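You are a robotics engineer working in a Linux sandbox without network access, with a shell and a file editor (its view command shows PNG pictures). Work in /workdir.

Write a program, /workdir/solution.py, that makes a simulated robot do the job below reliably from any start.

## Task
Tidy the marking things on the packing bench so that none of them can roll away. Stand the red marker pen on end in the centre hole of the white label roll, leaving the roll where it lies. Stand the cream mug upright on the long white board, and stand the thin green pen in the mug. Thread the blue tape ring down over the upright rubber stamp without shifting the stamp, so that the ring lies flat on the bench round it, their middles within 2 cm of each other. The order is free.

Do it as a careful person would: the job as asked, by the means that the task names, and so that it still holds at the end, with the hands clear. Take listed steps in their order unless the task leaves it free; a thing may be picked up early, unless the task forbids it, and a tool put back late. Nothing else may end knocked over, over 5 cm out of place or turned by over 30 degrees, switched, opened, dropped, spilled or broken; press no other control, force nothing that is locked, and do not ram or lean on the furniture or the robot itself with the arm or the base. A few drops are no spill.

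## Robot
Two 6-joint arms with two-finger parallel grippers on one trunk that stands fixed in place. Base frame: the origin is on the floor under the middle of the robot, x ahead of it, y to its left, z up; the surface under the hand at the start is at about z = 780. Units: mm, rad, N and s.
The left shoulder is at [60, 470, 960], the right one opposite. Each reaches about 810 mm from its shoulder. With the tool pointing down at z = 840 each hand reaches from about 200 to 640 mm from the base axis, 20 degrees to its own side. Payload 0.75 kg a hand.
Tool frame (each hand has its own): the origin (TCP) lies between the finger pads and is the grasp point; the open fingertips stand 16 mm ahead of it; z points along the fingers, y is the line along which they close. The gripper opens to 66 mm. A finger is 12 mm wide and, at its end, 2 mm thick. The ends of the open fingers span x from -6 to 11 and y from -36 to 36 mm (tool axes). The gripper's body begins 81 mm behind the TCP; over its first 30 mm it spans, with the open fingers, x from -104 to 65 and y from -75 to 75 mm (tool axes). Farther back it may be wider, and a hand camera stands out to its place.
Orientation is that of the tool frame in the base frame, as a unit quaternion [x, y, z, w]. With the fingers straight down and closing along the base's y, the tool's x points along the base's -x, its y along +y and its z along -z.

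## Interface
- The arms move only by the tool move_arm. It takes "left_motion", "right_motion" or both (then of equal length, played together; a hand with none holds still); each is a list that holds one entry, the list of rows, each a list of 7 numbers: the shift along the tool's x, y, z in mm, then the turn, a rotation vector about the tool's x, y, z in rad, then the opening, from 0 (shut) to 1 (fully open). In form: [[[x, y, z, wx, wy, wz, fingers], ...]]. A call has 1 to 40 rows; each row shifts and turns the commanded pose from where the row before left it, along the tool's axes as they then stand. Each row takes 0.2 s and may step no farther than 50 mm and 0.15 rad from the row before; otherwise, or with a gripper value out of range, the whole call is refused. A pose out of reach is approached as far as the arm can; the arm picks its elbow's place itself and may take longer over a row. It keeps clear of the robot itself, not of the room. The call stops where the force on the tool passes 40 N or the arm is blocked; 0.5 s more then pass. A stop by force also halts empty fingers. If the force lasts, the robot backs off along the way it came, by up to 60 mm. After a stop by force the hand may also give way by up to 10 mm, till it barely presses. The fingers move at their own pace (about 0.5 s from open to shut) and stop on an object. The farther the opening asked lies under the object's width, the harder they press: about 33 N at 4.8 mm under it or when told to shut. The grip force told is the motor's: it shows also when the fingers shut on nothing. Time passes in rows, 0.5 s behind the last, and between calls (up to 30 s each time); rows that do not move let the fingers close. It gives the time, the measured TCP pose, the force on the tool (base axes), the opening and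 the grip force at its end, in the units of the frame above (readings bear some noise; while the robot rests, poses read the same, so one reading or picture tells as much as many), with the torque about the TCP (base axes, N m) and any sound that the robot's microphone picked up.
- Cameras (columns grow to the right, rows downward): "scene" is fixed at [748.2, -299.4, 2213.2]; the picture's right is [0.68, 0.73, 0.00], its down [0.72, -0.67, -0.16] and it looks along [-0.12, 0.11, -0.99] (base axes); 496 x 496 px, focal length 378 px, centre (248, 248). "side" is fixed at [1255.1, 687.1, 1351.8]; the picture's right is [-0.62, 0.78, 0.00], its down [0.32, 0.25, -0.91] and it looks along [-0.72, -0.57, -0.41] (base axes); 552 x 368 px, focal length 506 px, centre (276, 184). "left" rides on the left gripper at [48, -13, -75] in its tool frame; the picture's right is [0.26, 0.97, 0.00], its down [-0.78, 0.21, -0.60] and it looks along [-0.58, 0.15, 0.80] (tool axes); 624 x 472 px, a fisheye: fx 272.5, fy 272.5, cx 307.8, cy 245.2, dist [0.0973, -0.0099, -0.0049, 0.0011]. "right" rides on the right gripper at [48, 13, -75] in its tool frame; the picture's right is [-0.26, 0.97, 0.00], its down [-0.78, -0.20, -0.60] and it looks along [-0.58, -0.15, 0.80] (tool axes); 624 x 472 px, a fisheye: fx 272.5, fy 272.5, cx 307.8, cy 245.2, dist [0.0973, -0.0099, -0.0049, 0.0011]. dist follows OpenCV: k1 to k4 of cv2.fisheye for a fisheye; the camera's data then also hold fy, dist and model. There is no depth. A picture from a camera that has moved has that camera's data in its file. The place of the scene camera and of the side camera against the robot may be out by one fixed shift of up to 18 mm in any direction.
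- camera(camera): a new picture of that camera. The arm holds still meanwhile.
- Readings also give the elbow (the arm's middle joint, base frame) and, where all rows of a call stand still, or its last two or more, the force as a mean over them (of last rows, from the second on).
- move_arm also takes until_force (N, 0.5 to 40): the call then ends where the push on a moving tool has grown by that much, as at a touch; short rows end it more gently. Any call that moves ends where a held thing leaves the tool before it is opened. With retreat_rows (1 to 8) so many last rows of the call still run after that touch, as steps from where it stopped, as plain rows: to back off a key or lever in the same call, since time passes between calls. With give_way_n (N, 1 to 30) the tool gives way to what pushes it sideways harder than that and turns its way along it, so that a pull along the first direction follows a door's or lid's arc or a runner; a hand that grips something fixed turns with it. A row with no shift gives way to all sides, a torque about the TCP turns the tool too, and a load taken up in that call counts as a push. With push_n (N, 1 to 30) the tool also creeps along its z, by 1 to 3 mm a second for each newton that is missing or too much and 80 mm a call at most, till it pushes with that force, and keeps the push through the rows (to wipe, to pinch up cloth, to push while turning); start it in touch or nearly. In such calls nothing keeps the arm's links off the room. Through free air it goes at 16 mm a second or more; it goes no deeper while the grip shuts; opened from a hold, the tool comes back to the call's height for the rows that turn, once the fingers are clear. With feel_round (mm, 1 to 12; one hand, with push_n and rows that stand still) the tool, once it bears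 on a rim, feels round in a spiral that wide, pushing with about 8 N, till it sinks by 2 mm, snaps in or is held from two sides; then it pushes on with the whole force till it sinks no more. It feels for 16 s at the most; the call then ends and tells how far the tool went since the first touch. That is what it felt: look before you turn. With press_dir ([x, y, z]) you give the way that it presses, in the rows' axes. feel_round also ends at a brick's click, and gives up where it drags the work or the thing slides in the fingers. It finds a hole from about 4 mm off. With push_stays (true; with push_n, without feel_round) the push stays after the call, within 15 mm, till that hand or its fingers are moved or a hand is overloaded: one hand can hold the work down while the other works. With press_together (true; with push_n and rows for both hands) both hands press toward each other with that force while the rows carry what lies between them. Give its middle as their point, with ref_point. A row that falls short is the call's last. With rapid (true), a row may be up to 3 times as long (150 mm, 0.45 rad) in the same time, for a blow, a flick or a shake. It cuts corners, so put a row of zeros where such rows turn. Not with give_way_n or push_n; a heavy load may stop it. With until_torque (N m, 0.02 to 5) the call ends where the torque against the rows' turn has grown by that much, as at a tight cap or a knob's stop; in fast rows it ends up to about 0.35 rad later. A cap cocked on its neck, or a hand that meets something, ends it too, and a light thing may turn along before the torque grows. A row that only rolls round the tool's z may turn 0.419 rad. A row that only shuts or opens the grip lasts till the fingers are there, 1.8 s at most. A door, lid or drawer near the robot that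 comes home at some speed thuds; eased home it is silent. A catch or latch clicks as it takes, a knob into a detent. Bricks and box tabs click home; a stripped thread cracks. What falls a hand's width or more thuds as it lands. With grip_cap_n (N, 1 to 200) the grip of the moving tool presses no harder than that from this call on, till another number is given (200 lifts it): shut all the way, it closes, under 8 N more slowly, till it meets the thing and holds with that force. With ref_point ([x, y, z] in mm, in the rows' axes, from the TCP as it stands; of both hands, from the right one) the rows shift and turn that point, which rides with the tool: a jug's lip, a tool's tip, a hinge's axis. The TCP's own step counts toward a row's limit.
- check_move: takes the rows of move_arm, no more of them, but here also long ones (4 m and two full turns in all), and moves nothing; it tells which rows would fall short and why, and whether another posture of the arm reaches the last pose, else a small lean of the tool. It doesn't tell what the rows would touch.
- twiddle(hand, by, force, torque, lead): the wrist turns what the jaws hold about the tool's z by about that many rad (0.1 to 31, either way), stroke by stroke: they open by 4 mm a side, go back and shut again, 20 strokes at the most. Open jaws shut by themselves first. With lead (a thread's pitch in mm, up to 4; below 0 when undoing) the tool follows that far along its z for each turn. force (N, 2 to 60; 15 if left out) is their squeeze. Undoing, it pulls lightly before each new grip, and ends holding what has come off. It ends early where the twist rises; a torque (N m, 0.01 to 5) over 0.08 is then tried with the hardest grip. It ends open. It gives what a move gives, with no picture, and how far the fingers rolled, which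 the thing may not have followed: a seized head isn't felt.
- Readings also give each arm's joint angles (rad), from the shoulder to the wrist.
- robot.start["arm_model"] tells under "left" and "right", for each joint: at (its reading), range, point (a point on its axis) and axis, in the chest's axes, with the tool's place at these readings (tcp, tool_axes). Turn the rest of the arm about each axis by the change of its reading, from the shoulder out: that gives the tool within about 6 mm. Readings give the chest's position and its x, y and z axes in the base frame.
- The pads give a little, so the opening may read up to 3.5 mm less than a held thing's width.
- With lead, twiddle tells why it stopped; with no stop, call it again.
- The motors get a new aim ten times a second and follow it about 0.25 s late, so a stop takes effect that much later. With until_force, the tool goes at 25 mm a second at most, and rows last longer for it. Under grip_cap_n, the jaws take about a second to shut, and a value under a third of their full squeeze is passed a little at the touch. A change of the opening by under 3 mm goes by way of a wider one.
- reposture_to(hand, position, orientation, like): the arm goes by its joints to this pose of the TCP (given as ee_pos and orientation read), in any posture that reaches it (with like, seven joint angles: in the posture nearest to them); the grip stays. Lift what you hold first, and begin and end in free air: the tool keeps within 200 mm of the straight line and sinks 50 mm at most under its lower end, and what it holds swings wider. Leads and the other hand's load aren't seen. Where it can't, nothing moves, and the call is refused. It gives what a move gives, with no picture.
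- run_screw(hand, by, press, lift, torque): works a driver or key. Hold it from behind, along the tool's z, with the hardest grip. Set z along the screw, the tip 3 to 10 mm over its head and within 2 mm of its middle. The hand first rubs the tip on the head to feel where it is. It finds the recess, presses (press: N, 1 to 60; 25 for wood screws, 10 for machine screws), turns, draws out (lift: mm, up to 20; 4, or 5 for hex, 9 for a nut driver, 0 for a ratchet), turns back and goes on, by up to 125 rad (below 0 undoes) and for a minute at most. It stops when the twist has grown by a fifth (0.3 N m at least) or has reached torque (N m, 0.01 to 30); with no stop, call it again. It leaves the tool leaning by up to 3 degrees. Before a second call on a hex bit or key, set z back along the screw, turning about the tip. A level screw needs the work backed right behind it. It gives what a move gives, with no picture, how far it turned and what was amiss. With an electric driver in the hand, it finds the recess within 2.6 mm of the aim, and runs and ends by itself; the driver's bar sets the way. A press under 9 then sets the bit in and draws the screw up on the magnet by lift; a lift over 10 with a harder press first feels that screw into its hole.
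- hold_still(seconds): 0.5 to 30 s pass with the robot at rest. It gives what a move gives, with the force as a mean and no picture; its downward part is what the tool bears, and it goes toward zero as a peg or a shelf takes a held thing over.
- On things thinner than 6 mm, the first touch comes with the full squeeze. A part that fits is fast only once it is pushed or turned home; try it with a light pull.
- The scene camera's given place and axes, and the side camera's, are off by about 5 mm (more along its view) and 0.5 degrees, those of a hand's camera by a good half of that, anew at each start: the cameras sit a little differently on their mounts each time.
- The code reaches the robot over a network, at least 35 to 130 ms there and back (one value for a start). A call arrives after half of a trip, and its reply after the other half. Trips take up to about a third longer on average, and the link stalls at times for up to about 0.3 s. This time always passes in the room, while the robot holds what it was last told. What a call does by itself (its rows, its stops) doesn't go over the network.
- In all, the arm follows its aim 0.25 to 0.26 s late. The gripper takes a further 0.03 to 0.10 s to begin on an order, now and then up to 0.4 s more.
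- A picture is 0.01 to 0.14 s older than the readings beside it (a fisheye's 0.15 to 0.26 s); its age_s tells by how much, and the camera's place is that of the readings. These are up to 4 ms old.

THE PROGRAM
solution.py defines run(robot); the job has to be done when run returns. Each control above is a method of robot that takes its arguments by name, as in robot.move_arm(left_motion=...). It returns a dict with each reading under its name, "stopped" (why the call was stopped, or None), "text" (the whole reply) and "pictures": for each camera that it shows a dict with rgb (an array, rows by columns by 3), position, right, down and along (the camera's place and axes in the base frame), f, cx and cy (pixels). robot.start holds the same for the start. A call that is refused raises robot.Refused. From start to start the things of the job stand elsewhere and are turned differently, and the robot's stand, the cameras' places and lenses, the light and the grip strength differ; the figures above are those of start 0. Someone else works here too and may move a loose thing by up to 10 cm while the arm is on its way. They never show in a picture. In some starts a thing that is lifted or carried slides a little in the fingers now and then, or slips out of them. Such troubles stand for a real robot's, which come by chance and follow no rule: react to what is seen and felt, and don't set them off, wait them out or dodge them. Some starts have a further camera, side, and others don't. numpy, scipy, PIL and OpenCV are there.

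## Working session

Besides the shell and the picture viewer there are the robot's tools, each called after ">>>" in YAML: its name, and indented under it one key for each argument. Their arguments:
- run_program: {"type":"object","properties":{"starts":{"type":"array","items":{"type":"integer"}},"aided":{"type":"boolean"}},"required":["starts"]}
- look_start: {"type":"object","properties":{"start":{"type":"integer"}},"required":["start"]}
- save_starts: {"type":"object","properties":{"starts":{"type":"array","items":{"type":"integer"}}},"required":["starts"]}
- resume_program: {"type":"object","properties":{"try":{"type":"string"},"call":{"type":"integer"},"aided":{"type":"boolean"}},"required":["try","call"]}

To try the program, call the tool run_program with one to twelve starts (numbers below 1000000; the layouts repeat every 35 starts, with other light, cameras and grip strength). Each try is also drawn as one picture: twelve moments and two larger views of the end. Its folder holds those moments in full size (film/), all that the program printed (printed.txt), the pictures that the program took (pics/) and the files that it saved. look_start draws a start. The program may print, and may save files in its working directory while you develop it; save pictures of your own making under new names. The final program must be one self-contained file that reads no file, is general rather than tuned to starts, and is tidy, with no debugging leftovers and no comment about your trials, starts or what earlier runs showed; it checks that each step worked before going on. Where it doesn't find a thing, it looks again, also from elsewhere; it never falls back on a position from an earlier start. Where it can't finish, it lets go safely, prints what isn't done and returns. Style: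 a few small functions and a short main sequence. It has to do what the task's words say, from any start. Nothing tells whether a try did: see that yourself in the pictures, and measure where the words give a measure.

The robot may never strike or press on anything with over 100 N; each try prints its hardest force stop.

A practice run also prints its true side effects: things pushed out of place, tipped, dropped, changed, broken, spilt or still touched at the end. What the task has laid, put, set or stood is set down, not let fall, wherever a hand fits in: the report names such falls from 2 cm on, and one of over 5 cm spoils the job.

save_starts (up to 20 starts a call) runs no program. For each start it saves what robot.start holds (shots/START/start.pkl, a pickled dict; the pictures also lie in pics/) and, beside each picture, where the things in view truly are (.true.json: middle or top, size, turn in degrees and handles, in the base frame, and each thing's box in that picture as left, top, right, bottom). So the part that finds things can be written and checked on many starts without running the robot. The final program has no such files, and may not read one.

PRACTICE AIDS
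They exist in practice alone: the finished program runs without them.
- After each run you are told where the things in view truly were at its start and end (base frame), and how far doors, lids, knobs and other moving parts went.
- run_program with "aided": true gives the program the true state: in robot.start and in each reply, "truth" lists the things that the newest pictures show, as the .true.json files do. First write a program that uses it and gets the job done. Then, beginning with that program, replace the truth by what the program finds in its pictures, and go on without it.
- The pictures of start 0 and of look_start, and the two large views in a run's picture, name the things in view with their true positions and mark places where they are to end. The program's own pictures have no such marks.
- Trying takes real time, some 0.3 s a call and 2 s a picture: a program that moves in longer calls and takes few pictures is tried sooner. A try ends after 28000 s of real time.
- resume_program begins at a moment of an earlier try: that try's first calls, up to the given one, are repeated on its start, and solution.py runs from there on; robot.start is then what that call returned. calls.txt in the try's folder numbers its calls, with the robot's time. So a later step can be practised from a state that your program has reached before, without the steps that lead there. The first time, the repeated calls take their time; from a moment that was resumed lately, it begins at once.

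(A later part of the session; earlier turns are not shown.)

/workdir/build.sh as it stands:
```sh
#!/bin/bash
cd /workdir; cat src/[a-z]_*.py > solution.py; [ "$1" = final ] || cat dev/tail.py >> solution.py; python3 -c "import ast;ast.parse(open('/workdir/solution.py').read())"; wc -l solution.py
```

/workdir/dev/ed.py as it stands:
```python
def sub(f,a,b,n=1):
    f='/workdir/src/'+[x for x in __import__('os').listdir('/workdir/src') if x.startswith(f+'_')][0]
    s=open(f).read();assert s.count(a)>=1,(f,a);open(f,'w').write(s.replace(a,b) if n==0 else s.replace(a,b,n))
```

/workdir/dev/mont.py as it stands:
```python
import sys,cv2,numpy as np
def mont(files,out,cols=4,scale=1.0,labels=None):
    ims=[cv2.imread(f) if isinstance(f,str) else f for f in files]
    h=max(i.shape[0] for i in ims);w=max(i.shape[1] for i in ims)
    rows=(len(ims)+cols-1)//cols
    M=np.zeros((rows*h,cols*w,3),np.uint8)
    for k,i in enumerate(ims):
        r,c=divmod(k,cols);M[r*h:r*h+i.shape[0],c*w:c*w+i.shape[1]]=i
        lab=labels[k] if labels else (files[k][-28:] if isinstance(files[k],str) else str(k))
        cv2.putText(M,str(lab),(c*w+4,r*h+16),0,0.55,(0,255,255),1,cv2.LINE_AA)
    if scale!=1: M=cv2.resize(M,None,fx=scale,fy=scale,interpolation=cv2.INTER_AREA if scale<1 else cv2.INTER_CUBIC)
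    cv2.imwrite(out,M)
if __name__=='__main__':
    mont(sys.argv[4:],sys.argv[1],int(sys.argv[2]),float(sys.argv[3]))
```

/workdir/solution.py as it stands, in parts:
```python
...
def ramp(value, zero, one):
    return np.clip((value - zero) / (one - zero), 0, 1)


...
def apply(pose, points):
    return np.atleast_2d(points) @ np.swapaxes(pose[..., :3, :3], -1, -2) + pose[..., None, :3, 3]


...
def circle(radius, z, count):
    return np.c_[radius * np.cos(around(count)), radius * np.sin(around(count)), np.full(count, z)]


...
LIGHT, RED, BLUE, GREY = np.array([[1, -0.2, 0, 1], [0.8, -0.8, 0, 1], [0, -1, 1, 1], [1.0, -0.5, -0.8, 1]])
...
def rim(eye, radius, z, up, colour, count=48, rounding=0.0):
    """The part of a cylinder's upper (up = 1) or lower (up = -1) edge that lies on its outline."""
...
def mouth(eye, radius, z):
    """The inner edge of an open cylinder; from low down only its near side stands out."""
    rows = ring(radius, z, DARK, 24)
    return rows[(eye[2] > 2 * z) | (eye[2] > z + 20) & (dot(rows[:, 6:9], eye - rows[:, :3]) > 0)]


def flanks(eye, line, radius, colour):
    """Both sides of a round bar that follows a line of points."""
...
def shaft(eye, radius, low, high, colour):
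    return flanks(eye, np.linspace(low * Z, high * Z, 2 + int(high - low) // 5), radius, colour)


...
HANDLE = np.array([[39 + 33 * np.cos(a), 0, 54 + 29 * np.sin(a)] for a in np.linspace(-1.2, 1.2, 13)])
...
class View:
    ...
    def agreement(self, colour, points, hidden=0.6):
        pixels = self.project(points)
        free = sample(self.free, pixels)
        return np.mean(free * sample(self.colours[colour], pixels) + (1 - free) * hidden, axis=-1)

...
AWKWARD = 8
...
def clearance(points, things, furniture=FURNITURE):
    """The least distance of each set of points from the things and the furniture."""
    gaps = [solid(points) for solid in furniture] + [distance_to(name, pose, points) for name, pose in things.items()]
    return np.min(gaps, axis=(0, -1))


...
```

```bash
cd /workdir; for l in 267 350 411 881 952; do sed -n "${l}p" solution.py; done; cat dev/ed.py
cat > /tmp/e.py <<'E'
from ed import sub
sub('b','''        lambda eye: [rim(eye, 39, 0, -1, LIGHT, rounding=4), shaft(eye, 39, 8, 90, LIGHT), rim(eye, 39, 95, 1, LIGHT, rounding=1.8),
                     mouth(eye, 35.3, 95), flanks(eye, HANDLE, 5.5, LIGHT)],''','''        lambda eye: [rim(eye, 39, 0, -1, LIGHT, rounding=4), rim(eye, 39, 95, 1, LIGHT, rounding=1.8),
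                     shaft(eye, 39, 8, 90, LIGHT), mouth(eye, 35.3, 95), flanks(eye, HANDLE, 5.5, LIGHT)],''')
sub('c','''    maps = dict(bench=bench, bench_or_white=np.maximum(bench, 0.9 * white), thing=plain, tinted=plain - white, blue=blue, red=red, wood=warm * (1 - red),
''','''    maps = dict(bench=bench, bench_or_white=np.maximum(bench, 0.9 * white), thing=plain, tinted=plain - white,
                blue=blue, red=red, wood=warm * (1 - red),
''')
sub('c','''        spots = spots[self.agreement(guise.ground, apply(to_camera, spots[:, None] + circle(guise.berth, -key[2] / 2, 12))) > 0.35]
''','''        surroundings = spots[:, None] + circle(guise.berth, -key[2] / 2, 12)
        spots = spots[self.agreement(guise.ground, apply(to_camera, surroundings)) > 0.35]
''')
sub('f','''    costs = ((np.abs(lean) - 30) / 25) ** 2 + 0.5 * (lean < 0) + AWKWARD * ((lean < -35) | (roll != 0)) + [spots[place] for place in spot]
''','''    costs = ((np.abs(lean) - 30) / 25) ** 2 + 0.5 * (lean < 0) + [spots[place] for place in spot]
    costs += AWKWARD * ((lean < -35) | (roll != 0))
''')
sub('f','''    costs += 9 * ramp(clearance(apply(tools, load), things), 40, 10) + (0 if best_lean is None else ((lean - best_lean) / 25) ** 2)
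''','''    costs += 9 * ramp(clearance(apply(tools, load), things), 40, 10)
    costs += 0 if best_lean is None else ((lean - best_lean) / 25) ** 2
''')
E
cd dev; PYTHONPATH=. python3 /tmp/e.py; cd ..; ./build.sh final; python3 -c "import solution"; cp solution.py /tmp/final_v10.py
```

```text
        lambda eye: [rim(eye, 39, 0, -1, LIGHT, rounding=4), shaft(eye, 39, 8, 90, LIGHT), rim(eye, 39, 95, 1, LIGHT, rounding=1.8),
    maps = dict(bench=bench, bench_or_white=np.maximum(bench, 0.9 * white), thing=plain, tinted=plain - white, blue=blue, red=red, wood=warm * (1 - red),
        spots = spots[self.agreement(guise.ground, apply(to_camera, spots[:, None] + circle(guise.berth, -key[2] / 2, 12))) > 0.35]
    costs = ((np.abs(lean) - 30) / 25) ** 2 + 0.5 * (lean < 0) + AWKWARD * ((lean < -35) | (roll != 0)) + [spots[place] for place in spot]
    costs += 9 * ramp(clearance(apply(tools, load), things), 40, 10) + (0 if best_lean is None else ((lean - best_lean) / 25) ** 2)
def sub(f,a,b,n=1):
    f='/workdir/src/'+[x for x in __import__('os').listdir('/workdir/src') if x.startswith(f+'_')][0]
    s=open(f).read();assert s.count(a)>=1,(f,a);open(f,'w').write(s.replace(a,b) if n==0 else s.replace(a,b,n))
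1313 solution.py
```

>>> run_program:
  starts: [20,21,22,23,24,25,26,27,28,29]

```text
start 20: the program ran to its end; ended at 240 s after 117 calls; force stops 0; side effects: none; picture: runs/039_start20/film.png
truly, at the start (base frame, mm): marker pen middle [310.0, 265.0, 789.0], turned -29.0 degrees; large label roll middle [434.0, 50.0, 801.0], turned -103.0 degrees; mug middle [482.0, 341.0, 827.0], turned -79.0 degrees; stop board middle [656.0, 119.0, 789.0], turned 5.0 degrees; pen middle [307.0, -63.0, 785.0], turned 85.0 degrees; masking tape middle [351.0, -361.0, 792.0], turned -142.0 degrees; packing bench top top [600.0, -440.0, 780.0], turned -90.0 degrees; rubber stamp middle [426.0, -94.0, 819.0], turned -90.0 degrees; backing paper strip middle [535.0, 0.0, 780.0], its own corners [[507.0, 82.0, 780.0], [534.0, -86.0, 781.0], [563.0, -82.0, 781.0], [537.0, 86.0, 780.0]], 100% lying open
truly, at the end (base frame, mm): marker pen middle [433.0, 54.0, 847.0], turned -114.0 degrees; large label roll middle [434.0, 50.0, 801.0], turned -103.0 degrees; mug middle [662.0, 235.0, 845.0], turned -8.0 degrees; stop board middle [656.0, 119.0, 789.0], turned 5.0 degrees; pen middle [625.0, 231.0, 870.0], turned -156.0 degrees; masking tape middle [426.0, -92.0, 792.0], turned -103.0 degrees; packing bench top top [600.0, -440.0, 780.0], turned -90.0 degrees

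start 21: the program ran to its end; ended at 212 s after 109 calls; force stops 0; side effects: none; picture: runs/039_start21/film.png
truly, at the start (base frame, mm): marker pen middle [263.0, 315.0, 789.0], turned -57.0 degrees; large label roll middle [390.0, 77.0, 801.0], turned -96.0 degrees; mug middle [490.0, 400.0, 827.0], turned 21.0 degrees; stop board middle [724.0, 145.0, 788.0], turned -102.0 degrees; pen middle [277.0, 27.0, 785.0], turned -72.0 degrees; masking tape middle [270.0, -258.0, 792.0], turned 15.0 degrees; packing bench top top [550.0, -390.0, 780.0], turned -90.0 degrees; rubber stamp middle [377.0, -88.0, 819.0], turned -90.0 degrees; backing paper strip middle [485.0, 50.0, 780.0], its own corners [[457.0, 132.0, 780.0], [484.0, -36.0, 781.0], [513.0, -32.0, 781.0], [487.0, 136.0, 780.0]], 100% lying open
truly, at the end (base frame, mm): marker pen middle [388.0, 77.0, 847.0], turned -118.0 degrees; large label roll middle [390.0, 77.0, 801.0], turned -96.0 degrees; mug middle [619.0, 156.0, 843.0], turned -54.0 degrees; stop board middle [724.0, 145.0, 788.0], turned -102.0 degrees; pen middle [630.0, 171.0, 869.0], turned 176.0 degrees; masking tape middle [378.0, -87.0, 792.0], turned 54.0 degrees; packing bench top top [550.0, -390.0, 780.0], turned -90.0 degrees
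truly, parts that move: bulb box flap turns from 0 (shut) to 150 (open) degrees: 0 at the start, 0 to 0 on the way, 0 at the end; bulb box flap turns from 0 (shut) to 150 (open) degrees: 0 at the start, 0 to 0 on the way, 0 at the end; bulb box flap turns from 0 (shut) to 150 (open) degrees: 0 at the start, 0 to 0 on the way, 0 at the end; bulb box flap turns from 0 (shut) to 150 (open) degrees: 0 at the start, 0 to 0 on the way, 0 at the end

start 22: the program ran to its end; ended at 226 s after 106 calls; force stops 0; side effects: none; picture: runs/039_start22/film.png
truly, at the start (base frame, mm): marker pen middle [264.0, 122.0, 789.0], turned 147.0 degrees; large label roll middle [410.0, 0.0, 801.0], turned -90.0 degrees; mug middle [385.0, 322.0, 827.0], turned 171.0 degrees; stop board middle [728.0, 112.0, 789.0], turned -112.0 degrees; pen middle [307.0, -50.0, 785.0], turned -62.0 degrees; masking tape middle [386.0, -293.0, 792.0], turned 85.0 degrees; packing bench top top [550.0, -490.0, 780.0], turned -90.0 degrees; rubber stamp middle [411.0, -137.0, 819.0], turned -90.0 degrees; backing paper strip middle [485.0, -50.0, 780.0], its own corners [[457.0, 32.0, 780.0], [484.0, -136.0, 781.0], [513.0, -132.0, 781.0], [487.0, 36.0, 780.0]], 100% lying open
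truly, at the end (base frame, mm): marker pen middle [411.0, 3.0, 847.0], turned -105.0 degrees; large label roll middle [410.0, 0.0, 801.0], turned -90.0 degrees; mug middle [627.0, 172.0, 845.0], turned 66.0 degrees; stop board middle [728.0, 112.0, 789.0], turned -112.0 degrees; pen middle [637.0, 172.0, 871.0], turned -148.0 degrees; masking tape middle [411.0, -137.0, 792.0], turned 105.0 degrees; packing bench top top [550.0, -490.0, 780.0], turned -90.0 degrees
truly, parts that move: bulb box flap turns from 0 (shut) to 150 (open) degrees: 0 at the start, 0 to 0 on the way, 0 at the end; bulb box flap turns from 0 (shut) to 150 (open) degrees: 0 at the start, 0 to 0 on the way, 0 at the end; bulb box flap turns from 0 (shut) to 150 (open) degrees: 0 at the start, 0 to 0 on the way, 0 at the end

start 23: the program ran to its end; ended at 291 s after 129 calls; force stops 0; side effects: none; picture: runs/039_start23/film.png
truly, at the start (base frame, mm): marker pen middle [303.0, 344.0, 789.0], turned 154.0 degrees; large label roll middle [353.0, 128.0, 801.0], turned -99.0 degrees; mug middle [485.0, 270.0, 827.0], turned 6.0 degrees; stop board middle [797.0, 307.0, 789.0], turned -92.0 degrees; pen middle [435.0, 9.0, 785.0], turned -23.0 degrees; masking tape middle [328.0, -284.0, 792.0], turned 92.0 degrees; packing bench top top [600.0, -340.0, 780.0], turned -90.0 degrees; rubber stamp middle [348.0, -112.0, 819.0], turned -90.0 degrees; backing paper strip middle [535.0, 100.0, 780.0], its own corners [[507.0, 182.0, 780.0], [534.0, 14.0, 781.0], [563.0, 18.0, 781.0], [537.0, 186.0, 780.0]], 100% lying open
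truly, at the end (base frame, mm): marker pen middle [355.0, 128.0, 847.0], turned 115.0 degrees; large label roll middle [353.0, 128.0, 801.0], turned -99.0 degrees; mug middle [690.0, 296.0, 844.0], turned -46.0 degrees; stop board middle [797.0, 307.0, 789.0], turned -92.0 degrees; pen middle [663.0, 327.0, 872.0], turned -50.0 degrees; masking tape middle [348.0, -112.0, 792.0], turned 132.0 degrees; packing bench top top [600.0, -340.0, 780.0], turned -90.0 degrees; paper scrap middle [519.0, -718.0, 780.0], turned -90.0 degrees
truly, parts that move: bulb box flap turns from 0 (shut) to 150 (open) degrees: 0 at the start, 0 to 0 on the way, 0 at the end

start 24: the program ran to its end; ended at 421 s after 213 calls; force stops 1, the hardest at 40 N; side effects: none; picture: runs/039_start24/film.png
truly, at the start (base frame, mm): marker pen middle [400.0, 161.0, 789.0], turned 170.0 degrees; large label roll middle [384.0, -19.0, 801.0], turned -8.0 degrees; mug middle [491.0, 366.0, 827.0], turned -8.0 degrees; stop board middle [701.0, 98.0, 788.0], turned -89.0 degrees; pen middle [270.0, -140.0, 785.0], turned 142.0 degrees; masking tape middle [445.0, -344.0, 792.0], turned 28.0 degrees; packing bench top top [550.0, -490.0, 780.0], turned -90.0 degrees; rubber stamp middle [431.0, -158.0, 819.0], turned -90.0 degrees; backing paper strip middle [485.0, -50.0, 780.0], its own corners [[457.0, 32.0, 780.0], [483.0, -136.0, 781.0], [513.0, -132.0, 781.0], [487.0, 36.0, 780.0]], 100% lying open
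truly, at the end (base frame, mm): marker pen middle [385.0, -16.0, 847.0], turned -106.0 degrees; large label roll middle [384.0, -19.0, 801.0], turned -8.0 degrees; mug middle [588.0, 76.0, 843.0], turned -91.0 degrees; stop board middle [701.0, 98.0, 788.0], turned -89.0 degrees; pen middle [607.0, 101.0, 870.0], turned 22.0 degrees; masking tape middle [432.0, -159.0, 792.0], turned 38.0 degrees; packing bench top top [550.0, -490.0, 780.0], turned -90.0 degrees
truly, parts that move: cartoner's emergency stop slides from 0 (shut) to 8 (open) mm: 0 at the start, 0 to 0 on the way, 0 at the end; bulb box flap turns from 0 (shut) to 150 (open) degrees: 0 at the start, 0 to 0 on the way, 0 at the end; bulb box flap turns from 0 (shut) to 150 (open) degrees: 0 at the start, 0 to 0 on the way, 0 at the end; bulb box flap turns from 0 (shut) to 150 (open) degrees: 0 at the start, 0 to 0 on the way, 0 at the end
While trying to stand the pen in the mug: the left arm stopped in row 9 (left hand): the held thing left the tool; the commanded pose is now the measured one
While trying to stand the pen in the mug: the pen does not go down at its place
While trying to stand the pen in the mug: the pen does not go down at its place

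start 25: the program ran to its end; ended at 226 s after 107 calls; force stops 0; side effects: none; picture: runs/039_start25/film.png
truly, at the start (base frame, mm): marker pen middle [294.0, 229.0, 789.0], turned 41.0 degrees; large label roll middle [283.0, 48.0, 801.0], turned 100.0 degrees; mug middle [431.0, 244.0, 827.0], turned 101.0 degrees; stop board middle [755.0, 158.0, 788.0], turned 93.0 degrees; pen middle [270.0, -50.0, 785.0], turned 0.0 degrees; masking tape middle [364.0, -145.0, 792.0], turned 154.0 degrees; packing bench top top [550.0, -440.0, 780.0], turned -90.0 degrees; backing paper strip middle [485.0, 0.0, 780.0], its own corners [[457.0, 82.0, 780.0], [484.0, -86.0, 781.0], [513.0, -82.0, 781.0], [487.0, 86.0, 780.0]], 100% lying open; rubber stamp middle [468.0, -248.0, 819.0], turned -90.0 degrees
truly, at the end (base frame, mm): marker pen middle [283.0, 52.0, 847.0], turned -124.0 degrees; large label roll middle [283.0, 48.0, 801.0], turned 100.0 degrees; mug middle [652.0, 168.0, 843.0], turned 32.0 degrees; stop board middle [755.0, 158.0, 788.0], turned 93.0 degrees; pen middle [645.0, 138.0, 870.0], turned 106.0 degrees; masking tape middle [468.0, -247.0, 792.0], turned 114.0 degrees; packing bench top top [550.0, -440.0, 780.0], turned -90.0 degrees; rubber stamp middle [468.0, -248.0, 819.0], turned -90.0 degrees
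truly, parts that move: bulb box flap turns from 0 (shut) to 150 (open) degrees: 0 at the start, 0 to 0 on the way, 0 at the end; bulb box flap turns from 0 (shut) to 150 (open) degrees: 0 at the start, 0 to 0 on the way, 0 at the end; bulb box flap turns from 0 (shut) to 150 (open) degrees: 0 at the start, 0 to 0 on the way, 0 at the end

start 26: the program ran to its end; ended at 244 s after 116 calls; force stops 0; side effects: none; picture: runs/039_start26/film.png
truly, at the start (base frame, mm): marker pen middle [235.0, 3.0, 789.0], turned 81.0 degrees; large label roll middle [366.0, -13.0, 801.0], turned -107.0 degrees; mug middle [422.0, 327.0, 827.0], turned 100.0 degrees; stop board middle [716.0, 103.0, 789.0], turned 70.0 degrees; pen middle [275.0, -160.0, 785.0], turned 125.0 degrees; masking tape middle [271.0, -326.0, 792.0], turned 2.0 degrees; packing bench top top [550.0, -490.0, 780.0], turned -90.0 degrees; rubber stamp middle [418.0, -313.0, 819.0], turned -90.0 degrees; backing paper strip middle [485.0, -50.0, 780.0], its own corners [[457.0, 32.0, 780.0], [484.0, -136.0, 781.0], [513.0, -132.0, 781.0], [487.0, 36.0, 780.0]], 100% lying open
truly, at the end (base frame, mm): marker pen middle [369.0, -12.0, 847.0], turned 133.0 degrees; large label roll middle [366.0, -13.0, 801.0], turned -107.0 degrees; mug middle [627.0, 139.0, 844.0], turned 5.0 degrees; stop board middle [716.0, 103.0, 789.0], turned 70.0 degrees; pen middle [595.0, 154.0, 871.0], turned 127.0 degrees; masking tape middle [419.0, -313.0, 792.0], turned 26.0 degrees; packing bench top top [550.0, -490.0, 780.0], turned -90.0 degrees; rubber stamp middle [418.0, -313.0, 819.0], turned -90.0 degrees
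truly, parts that move: bulb box flap turns from 0 (shut) to 150 (open) degrees: 0 at the start, 0 to 0 on the way, 0 at the end

start 27: the program ran to its end; ended at 237 s after 107 calls; force stops 0; side effects: none; picture: runs/039_start27/film.png
truly, at the start (base frame, mm): marker pen middle [323.0, 204.0, 789.0], turned 151.0 degrees; large label roll middle [390.0, 85.0, 801.0], turned 153.0 degrees; mug middle [480.0, 397.0, 827.0], turned -21.0 degrees; stop board middle [746.0, 141.0, 789.0], turned -166.0 degrees; pen middle [279.0, -89.0, 785.0], turned 58.0 degrees; masking tape middle [360.0, -261.0, 792.0], turned -75.0 degrees; packing bench top top [550.0, -390.0, 780.0], turned -90.0 degrees; rubber stamp middle [515.0, -112.0, 819.0], turned -90.0 degrees; backing paper strip middle [485.0, 50.0, 780.0], its own corners [[457.0, 132.0, 780.0], [484.0, -36.0, 781.0], [513.0, -32.0, 781.0], [487.0, 136.0, 780.0]], 100% lying open
truly, at the end (base frame, mm): marker pen middle [391.0, 89.0, 847.0], turned -110.0 degrees; large label roll middle [390.0, 85.0, 801.0], turned 153.0 degrees; mug middle [706.0, 235.0, 845.0], turned -106.0 degrees; stop board middle [746.0, 141.0, 789.0], turned -166.0 degrees; pen middle [703.0, 249.0, 864.0], turned -153.0 degrees; masking tape middle [516.0, -109.0, 792.0], turned -105.0 degrees; packing bench top top [550.0, -390.0, 780.0], turned -90.0 degrees
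truly, parts that move: bulb box flap turns from 0 (shut) to 150 (open) degrees: 0 at the start, 0 to 0 on the way, 0 at the end; bulb box flap turns from 0 (shut) to 150 (open) degrees: 0 at the start, 0 to 0 on the way, 0 at the end; bulb box flap turns from 0 (shut) to 150 (open) degrees: 0 at the start, 0 to 0 on the way, 0 at the end; bulb box flap turns from 0 (shut) to 150 (open) degrees: 0 at the start, 0 to 0 on the way, 0 at the end; bulb box flap turns from 0 (shut) to 150 (open) degrees: 0 at the start, 0 to 0 on the way, 0 at the end

start 28: the program ran to its end; ended at 242 s after 119 calls; force stops 0; side effects: none; picture: runs/039_start28/film.png
truly, at the start (base frame, mm): marker pen middle [292.0, 294.0, 789.0], turned -100.0 degrees; large label roll middle [460.0, 100.0, 801.0], turned -90.0 degrees; mug middle [450.0, 233.0, 827.0], turned -62.0 degrees; stop board middle [754.0, 165.0, 789.0], turned -139.0 degrees; pen middle [310.0, -60.0, 785.0], turned 36.0 degrees; masking tape middle [443.0, -214.0, 792.0], turned -100.0 degrees; packing bench top top [600.0, -390.0, 780.0], turned -90.0 degrees; rubber stamp middle [412.0, -82.0, 819.0], turned -90.0 degrees; backing paper strip middle [535.0, 50.0, 780.0], its own corners [[507.0, 132.0, 780.0], [534.0, -36.0, 781.0], [563.0, -32.0, 781.0], [537.0, 136.0, 780.0]], 100% lying open
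truly, at the end (base frame, mm): marker pen middle [460.0, 102.0, 847.0], turned -113.0 degrees; large label roll middle [460.0, 100.0, 801.0], turned -90.0 degrees; mug middle [696.0, 260.0, 845.0], turned 13.0 degrees; stop board middle [754.0, 165.0, 789.0], turned -139.0 degrees; pen middle [662.0, 241.0, 870.0], turned -144.0 degrees; masking tape middle [413.0, -81.0, 792.0], turned -89.0 degrees; packing bench top top [600.0, -390.0, 780.0], turned -90.0 degrees
truly, parts that move: bulb box flap turns from 0 (shut) to 150 (open) degrees: 0 at the start, 0 to 0 on the way, 0 at the end; bulb box flap turns from 0 (shut) to 150 (open) degrees: 0 at the start, 0 to 0 on the way, 0 at the end; bulb box flap turns from 0 (shut) to 150 (open) degrees: 0 at the start, 0 to 0 on the way, 0 at the end

start 29: the program ran to its end; ended at 221 s after 105 calls; force stops 0; side effects: none; picture: runs/039_start29/film.png
truly, at the start (base frame, mm): marker pen middle [279.0, 301.0, 789.0], turned -131.0 degrees; large label roll middle [364.0, 99.0, 801.0], turned -46.0 degrees; mug middle [304.0, 449.0, 827.0], turned 152.0 degrees; stop board middle [763.0, 170.0, 789.0], turned -115.0 degrees; pen middle [268.0, 71.0, 785.0], turned 85.0 degrees; masking tape middle [304.0, -242.0, 792.0], turned -80.0 degrees; packing bench top top [550.0, -390.0, 780.0], turned -90.0 degrees; rubber stamp middle [449.0, -135.0, 819.0], turned -90.0 degrees; backing paper strip middle [485.0, 50.0, 780.0], its own corners [[457.0, 132.0, 780.0], [484.0, -36.0, 781.0], [513.0, -32.0, 781.0], [487.0, 136.0, 780.0]], 100% lying open
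truly, at the end (base frame, mm): marker pen middle [366.0, 101.0, 847.0], turned -110.0 degrees; large label roll middle [364.0, 99.0, 801.0], turned -46.0 degrees; mug middle [648.0, 200.0, 844.0], turned -114.0 degrees; stop board middle [763.0, 170.0, 789.0], turned -115.0 degrees; pen middle [677.0, 210.0, 870.0], turned -7.0 degrees; masking tape middle [449.0, -136.0, 792.0], turned -99.0 degrees; packing bench top top [550.0, -390.0, 780.0], turned -90.0 degrees
truly, parts that move: bulb box flap turns from 0 (shut) to 150 (open) degrees: 0 at the start, 0 to 0 on the way, 0 at the end; bulb box flap turns from 0 (shut) to 150 (open) degrees: 0 at the start, 0 to 0 on the way, 0 at the end; bulb box flap turns from 0 (shut) to 150 (open) degrees: 0 at the start, 0 to 0 on the way, 0 at the end
```

View /workdir/runs/039_start24/film.png

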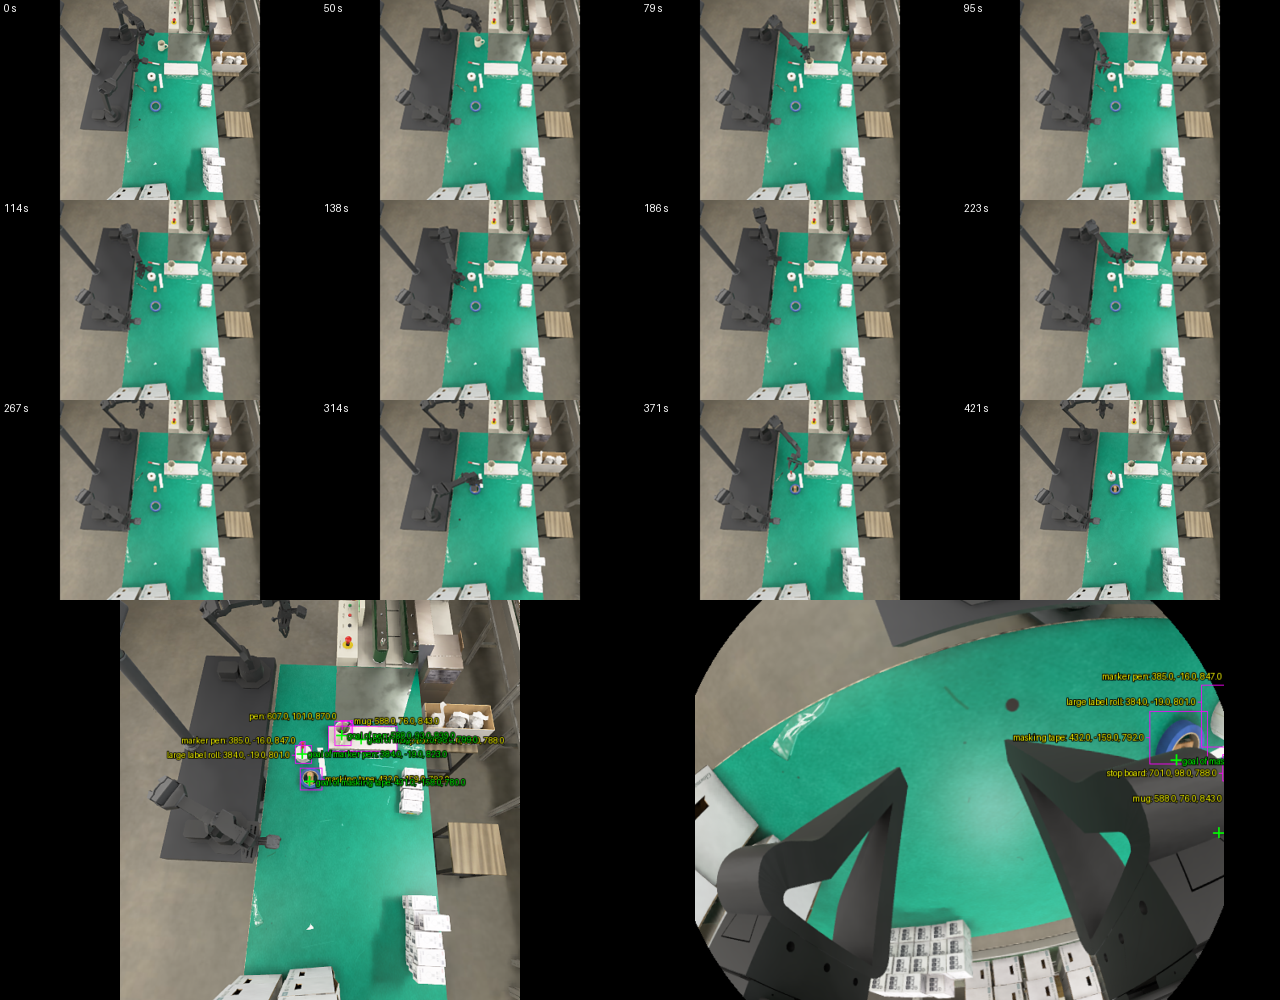

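```bash
cd /workdir/runs/039_start24; ls . film | head -40; ls pics | wc -l; cut -c1-170 calls.txt | sed -n 1,8p; grep -n -i "stop\|thud\|sound" calls.txt | cut -c1-250
```

```text
.:
calls.txt
film
film.png
pics
printed.txt
solution.py

film:
00_0s.png
01_50s.png
02_79s.png
03_95s.png
04_114s.png
05_138s.png
06_186s.png
07_223s.png
08_267s.png
09_314s.png
10_371s.png
11_421s.png
176
1 29.7 s move_arm
2 33.4 s move_arm
3 33.4 s camera
4 42.5 s move_arm
5 42.6 s camera
6 45.0 s move_arm
7 45.1 s camera
8 47.5 s move_arm
```

```bash
cd /workdir/runs/039_start24; ls pics | grep png | tr '\n' ' '; cd /workdir/dev; python3 - <<'E'
from lib import *
fs=sorted(glob.glob('/workdir/runs/039_start24/pics/*.png'))
fs=fs[14:62]
ims=[cv2.resize(cv2.imread(f)[...,::-1],(624,472)) for f in fs]
mont(ims[:24],'/workdir/view/a.png',6,.5,[f.split('/')[-1] for f in fs[:24]])
mont(ims[24:],'/workdir/view/b.png',6,.5,[f.split('/')[-1] for f in fs[24:]])
E
```

```text
000_left.png 000_right.png 000_scene.png 000_side.png 004_left.png 007_left.png 009_left.png 013_left.png 015_left.png 018_left.png 020_left.png 024_left.png 027_left.png 030_left.png 031_scene.png 033_left.png 038_left.png 041_left.png 044_left.png 046_left.png 048_left.png 052_left.png 059_left.png 061_left.png 064_left.png 066_left.png 069_left.png 074_left.png 077_left.png 079_left.png 082_left.png 085_left.png 088_left.png 090_left.png 094_left.png 096_left.png 101_left.png 103_left.png 105_left.png 110_left.png 113_left.png 115_left.png 117_left.png 120_left.png 123_left.png 125_left.png 128_left.png 130_left.png 134_left.png 136_left.png 139_left.png 141_left.png 146_left.png 148_left.png 150_left.png 156_right.png 158_right.png 161_right.png 163_right.png 166_right.png 168_right.png 171_right.png 174_right.png 178_right.png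 180_right.png 185_right.png 187_right.png 191_left.png 193_left.png 196_left.png 199_left.png 201_left.png 204_left.png 207_left.png 210_left.png 213_left.png 218_left.png 220_left.png 222_left.png 224_left.png 226_left.png 230_left.png 232_left.png 233_scene.png 235_left.png 237_left.png 239_left.png 243_left.png 
```

View /workdir/view/a.png

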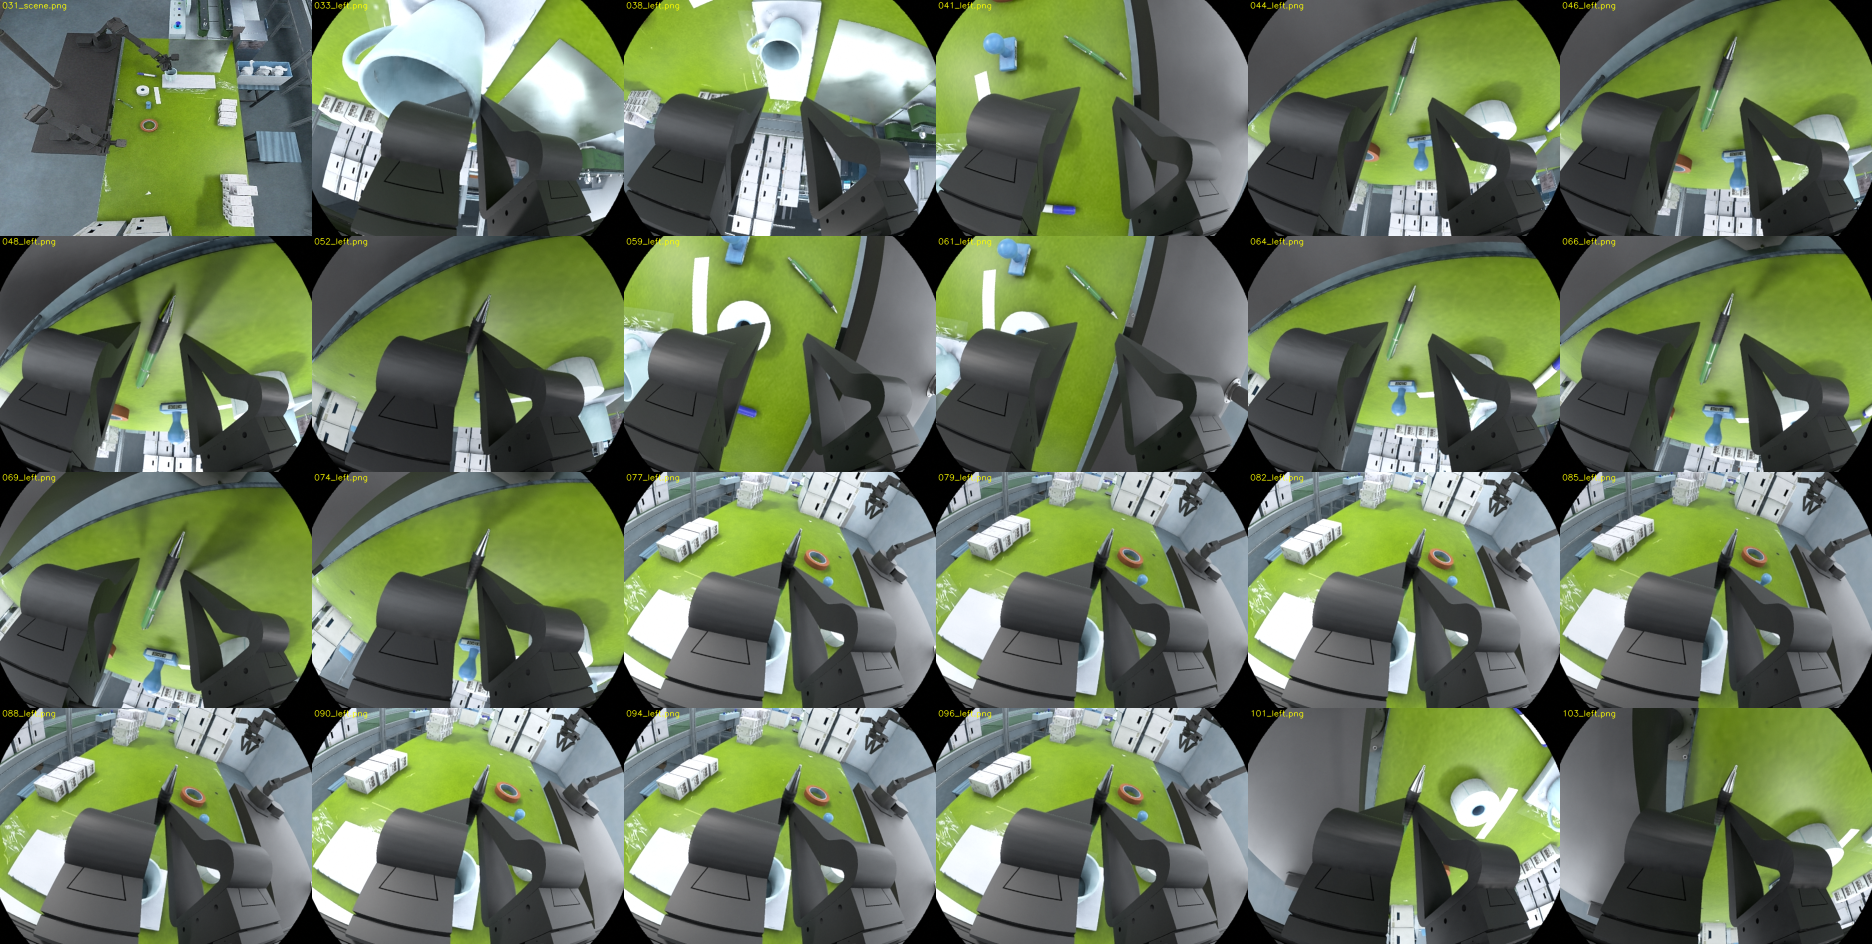

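View /workdir/view/b.png

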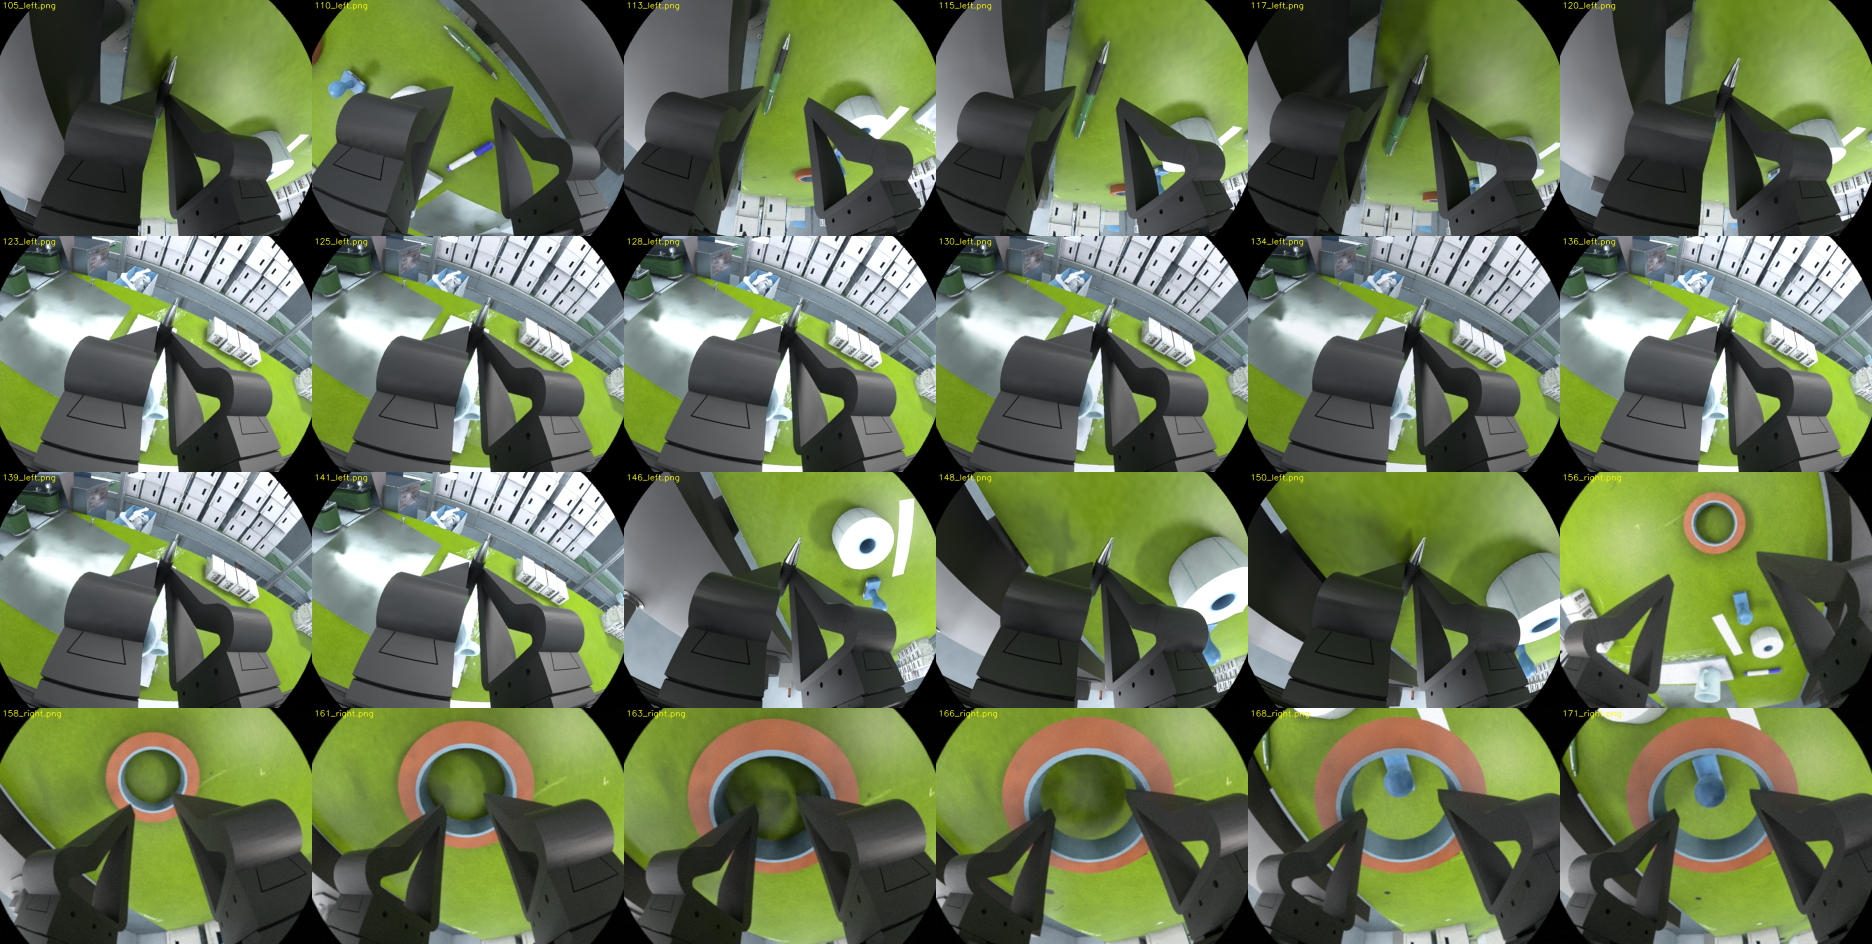

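```bash
cd /workdir; ./build.sh
```

```text
1378 solution.py
```

>>> run_program:
  starts: [24]
  aided: true

```text
start 24: the program ran to its end; ended at 327 s after 162 calls; force stops 0; side effects: none; picture: runs/040_start24/film.png
truly, at the start (base frame, mm): marker pen middle [400.0, 161.0, 789.0], turned 170.0 degrees; large label roll middle [384.0, -19.0, 801.0], turned -8.0 degrees; mug middle [491.0, 366.0, 827.0], turned -8.0 degrees; stop board middle [701.0, 98.0, 788.0], turned -89.0 degrees; pen middle [270.0, -140.0, 785.0], turned 142.0 degrees; masking tape middle [445.0, -344.0, 792.0], turned 28.0 degrees; packing bench top top [550.0, -490.0, 780.0], turned -90.0 degrees; rubber stamp middle [431.0, -158.0, 819.0], turned -90.0 degrees; backing paper strip middle [485.0, -50.0, 780.0], its own corners [[457.0, 32.0, 780.0], [483.0, -136.0, 781.0], [513.0, -132.0, 781.0], [487.0, 36.0, 780.0]], 100% lying open
truly, at the end (base frame, mm): marker pen middle [385.0, -18.0, 847.0], turned -104.0 degrees; large label roll middle [384.0, -19.0, 801.0], turned -8.0 degrees; mug middle [600.0, 99.0, 843.0], turned 17.0 degrees; stop board middle [701.0, 98.0, 788.0], turned -89.0 degrees; pen middle [565.0, 91.0, 868.0], turned -173.0 degrees; masking tape middle [432.0, -157.0, 792.0], turned 40.0 degrees; packing bench top top [550.0, -490.0, 780.0], turned -90.0 degrees
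truly, parts that move: cartoner's emergency stop slides from 0 (shut) to 8 (open) mm: 0 at the start, 0 to 0 on the way, 0 at the end; bulb box flap turns from 0 (shut) to 150 (open) degrees: 0 at the start, 0 to 0 on the way, 0 at the end; bulb box flap turns from 0 (shut) to 150 (open) degrees: 0 at the start, 0 to 0 on the way, 0 at the end; bulb box flap turns from 0 (shut) to 150 (open) degrees: 0 at the start, 0 to 0 on the way, 0 at the end
#33 he pen in the mug: the left arm stopped in row 1 (left hand): the held thing left the tool
#66 stand the pen in the mug: the pen does not go down at its place
picks  mug pen pen pen tape marker
```

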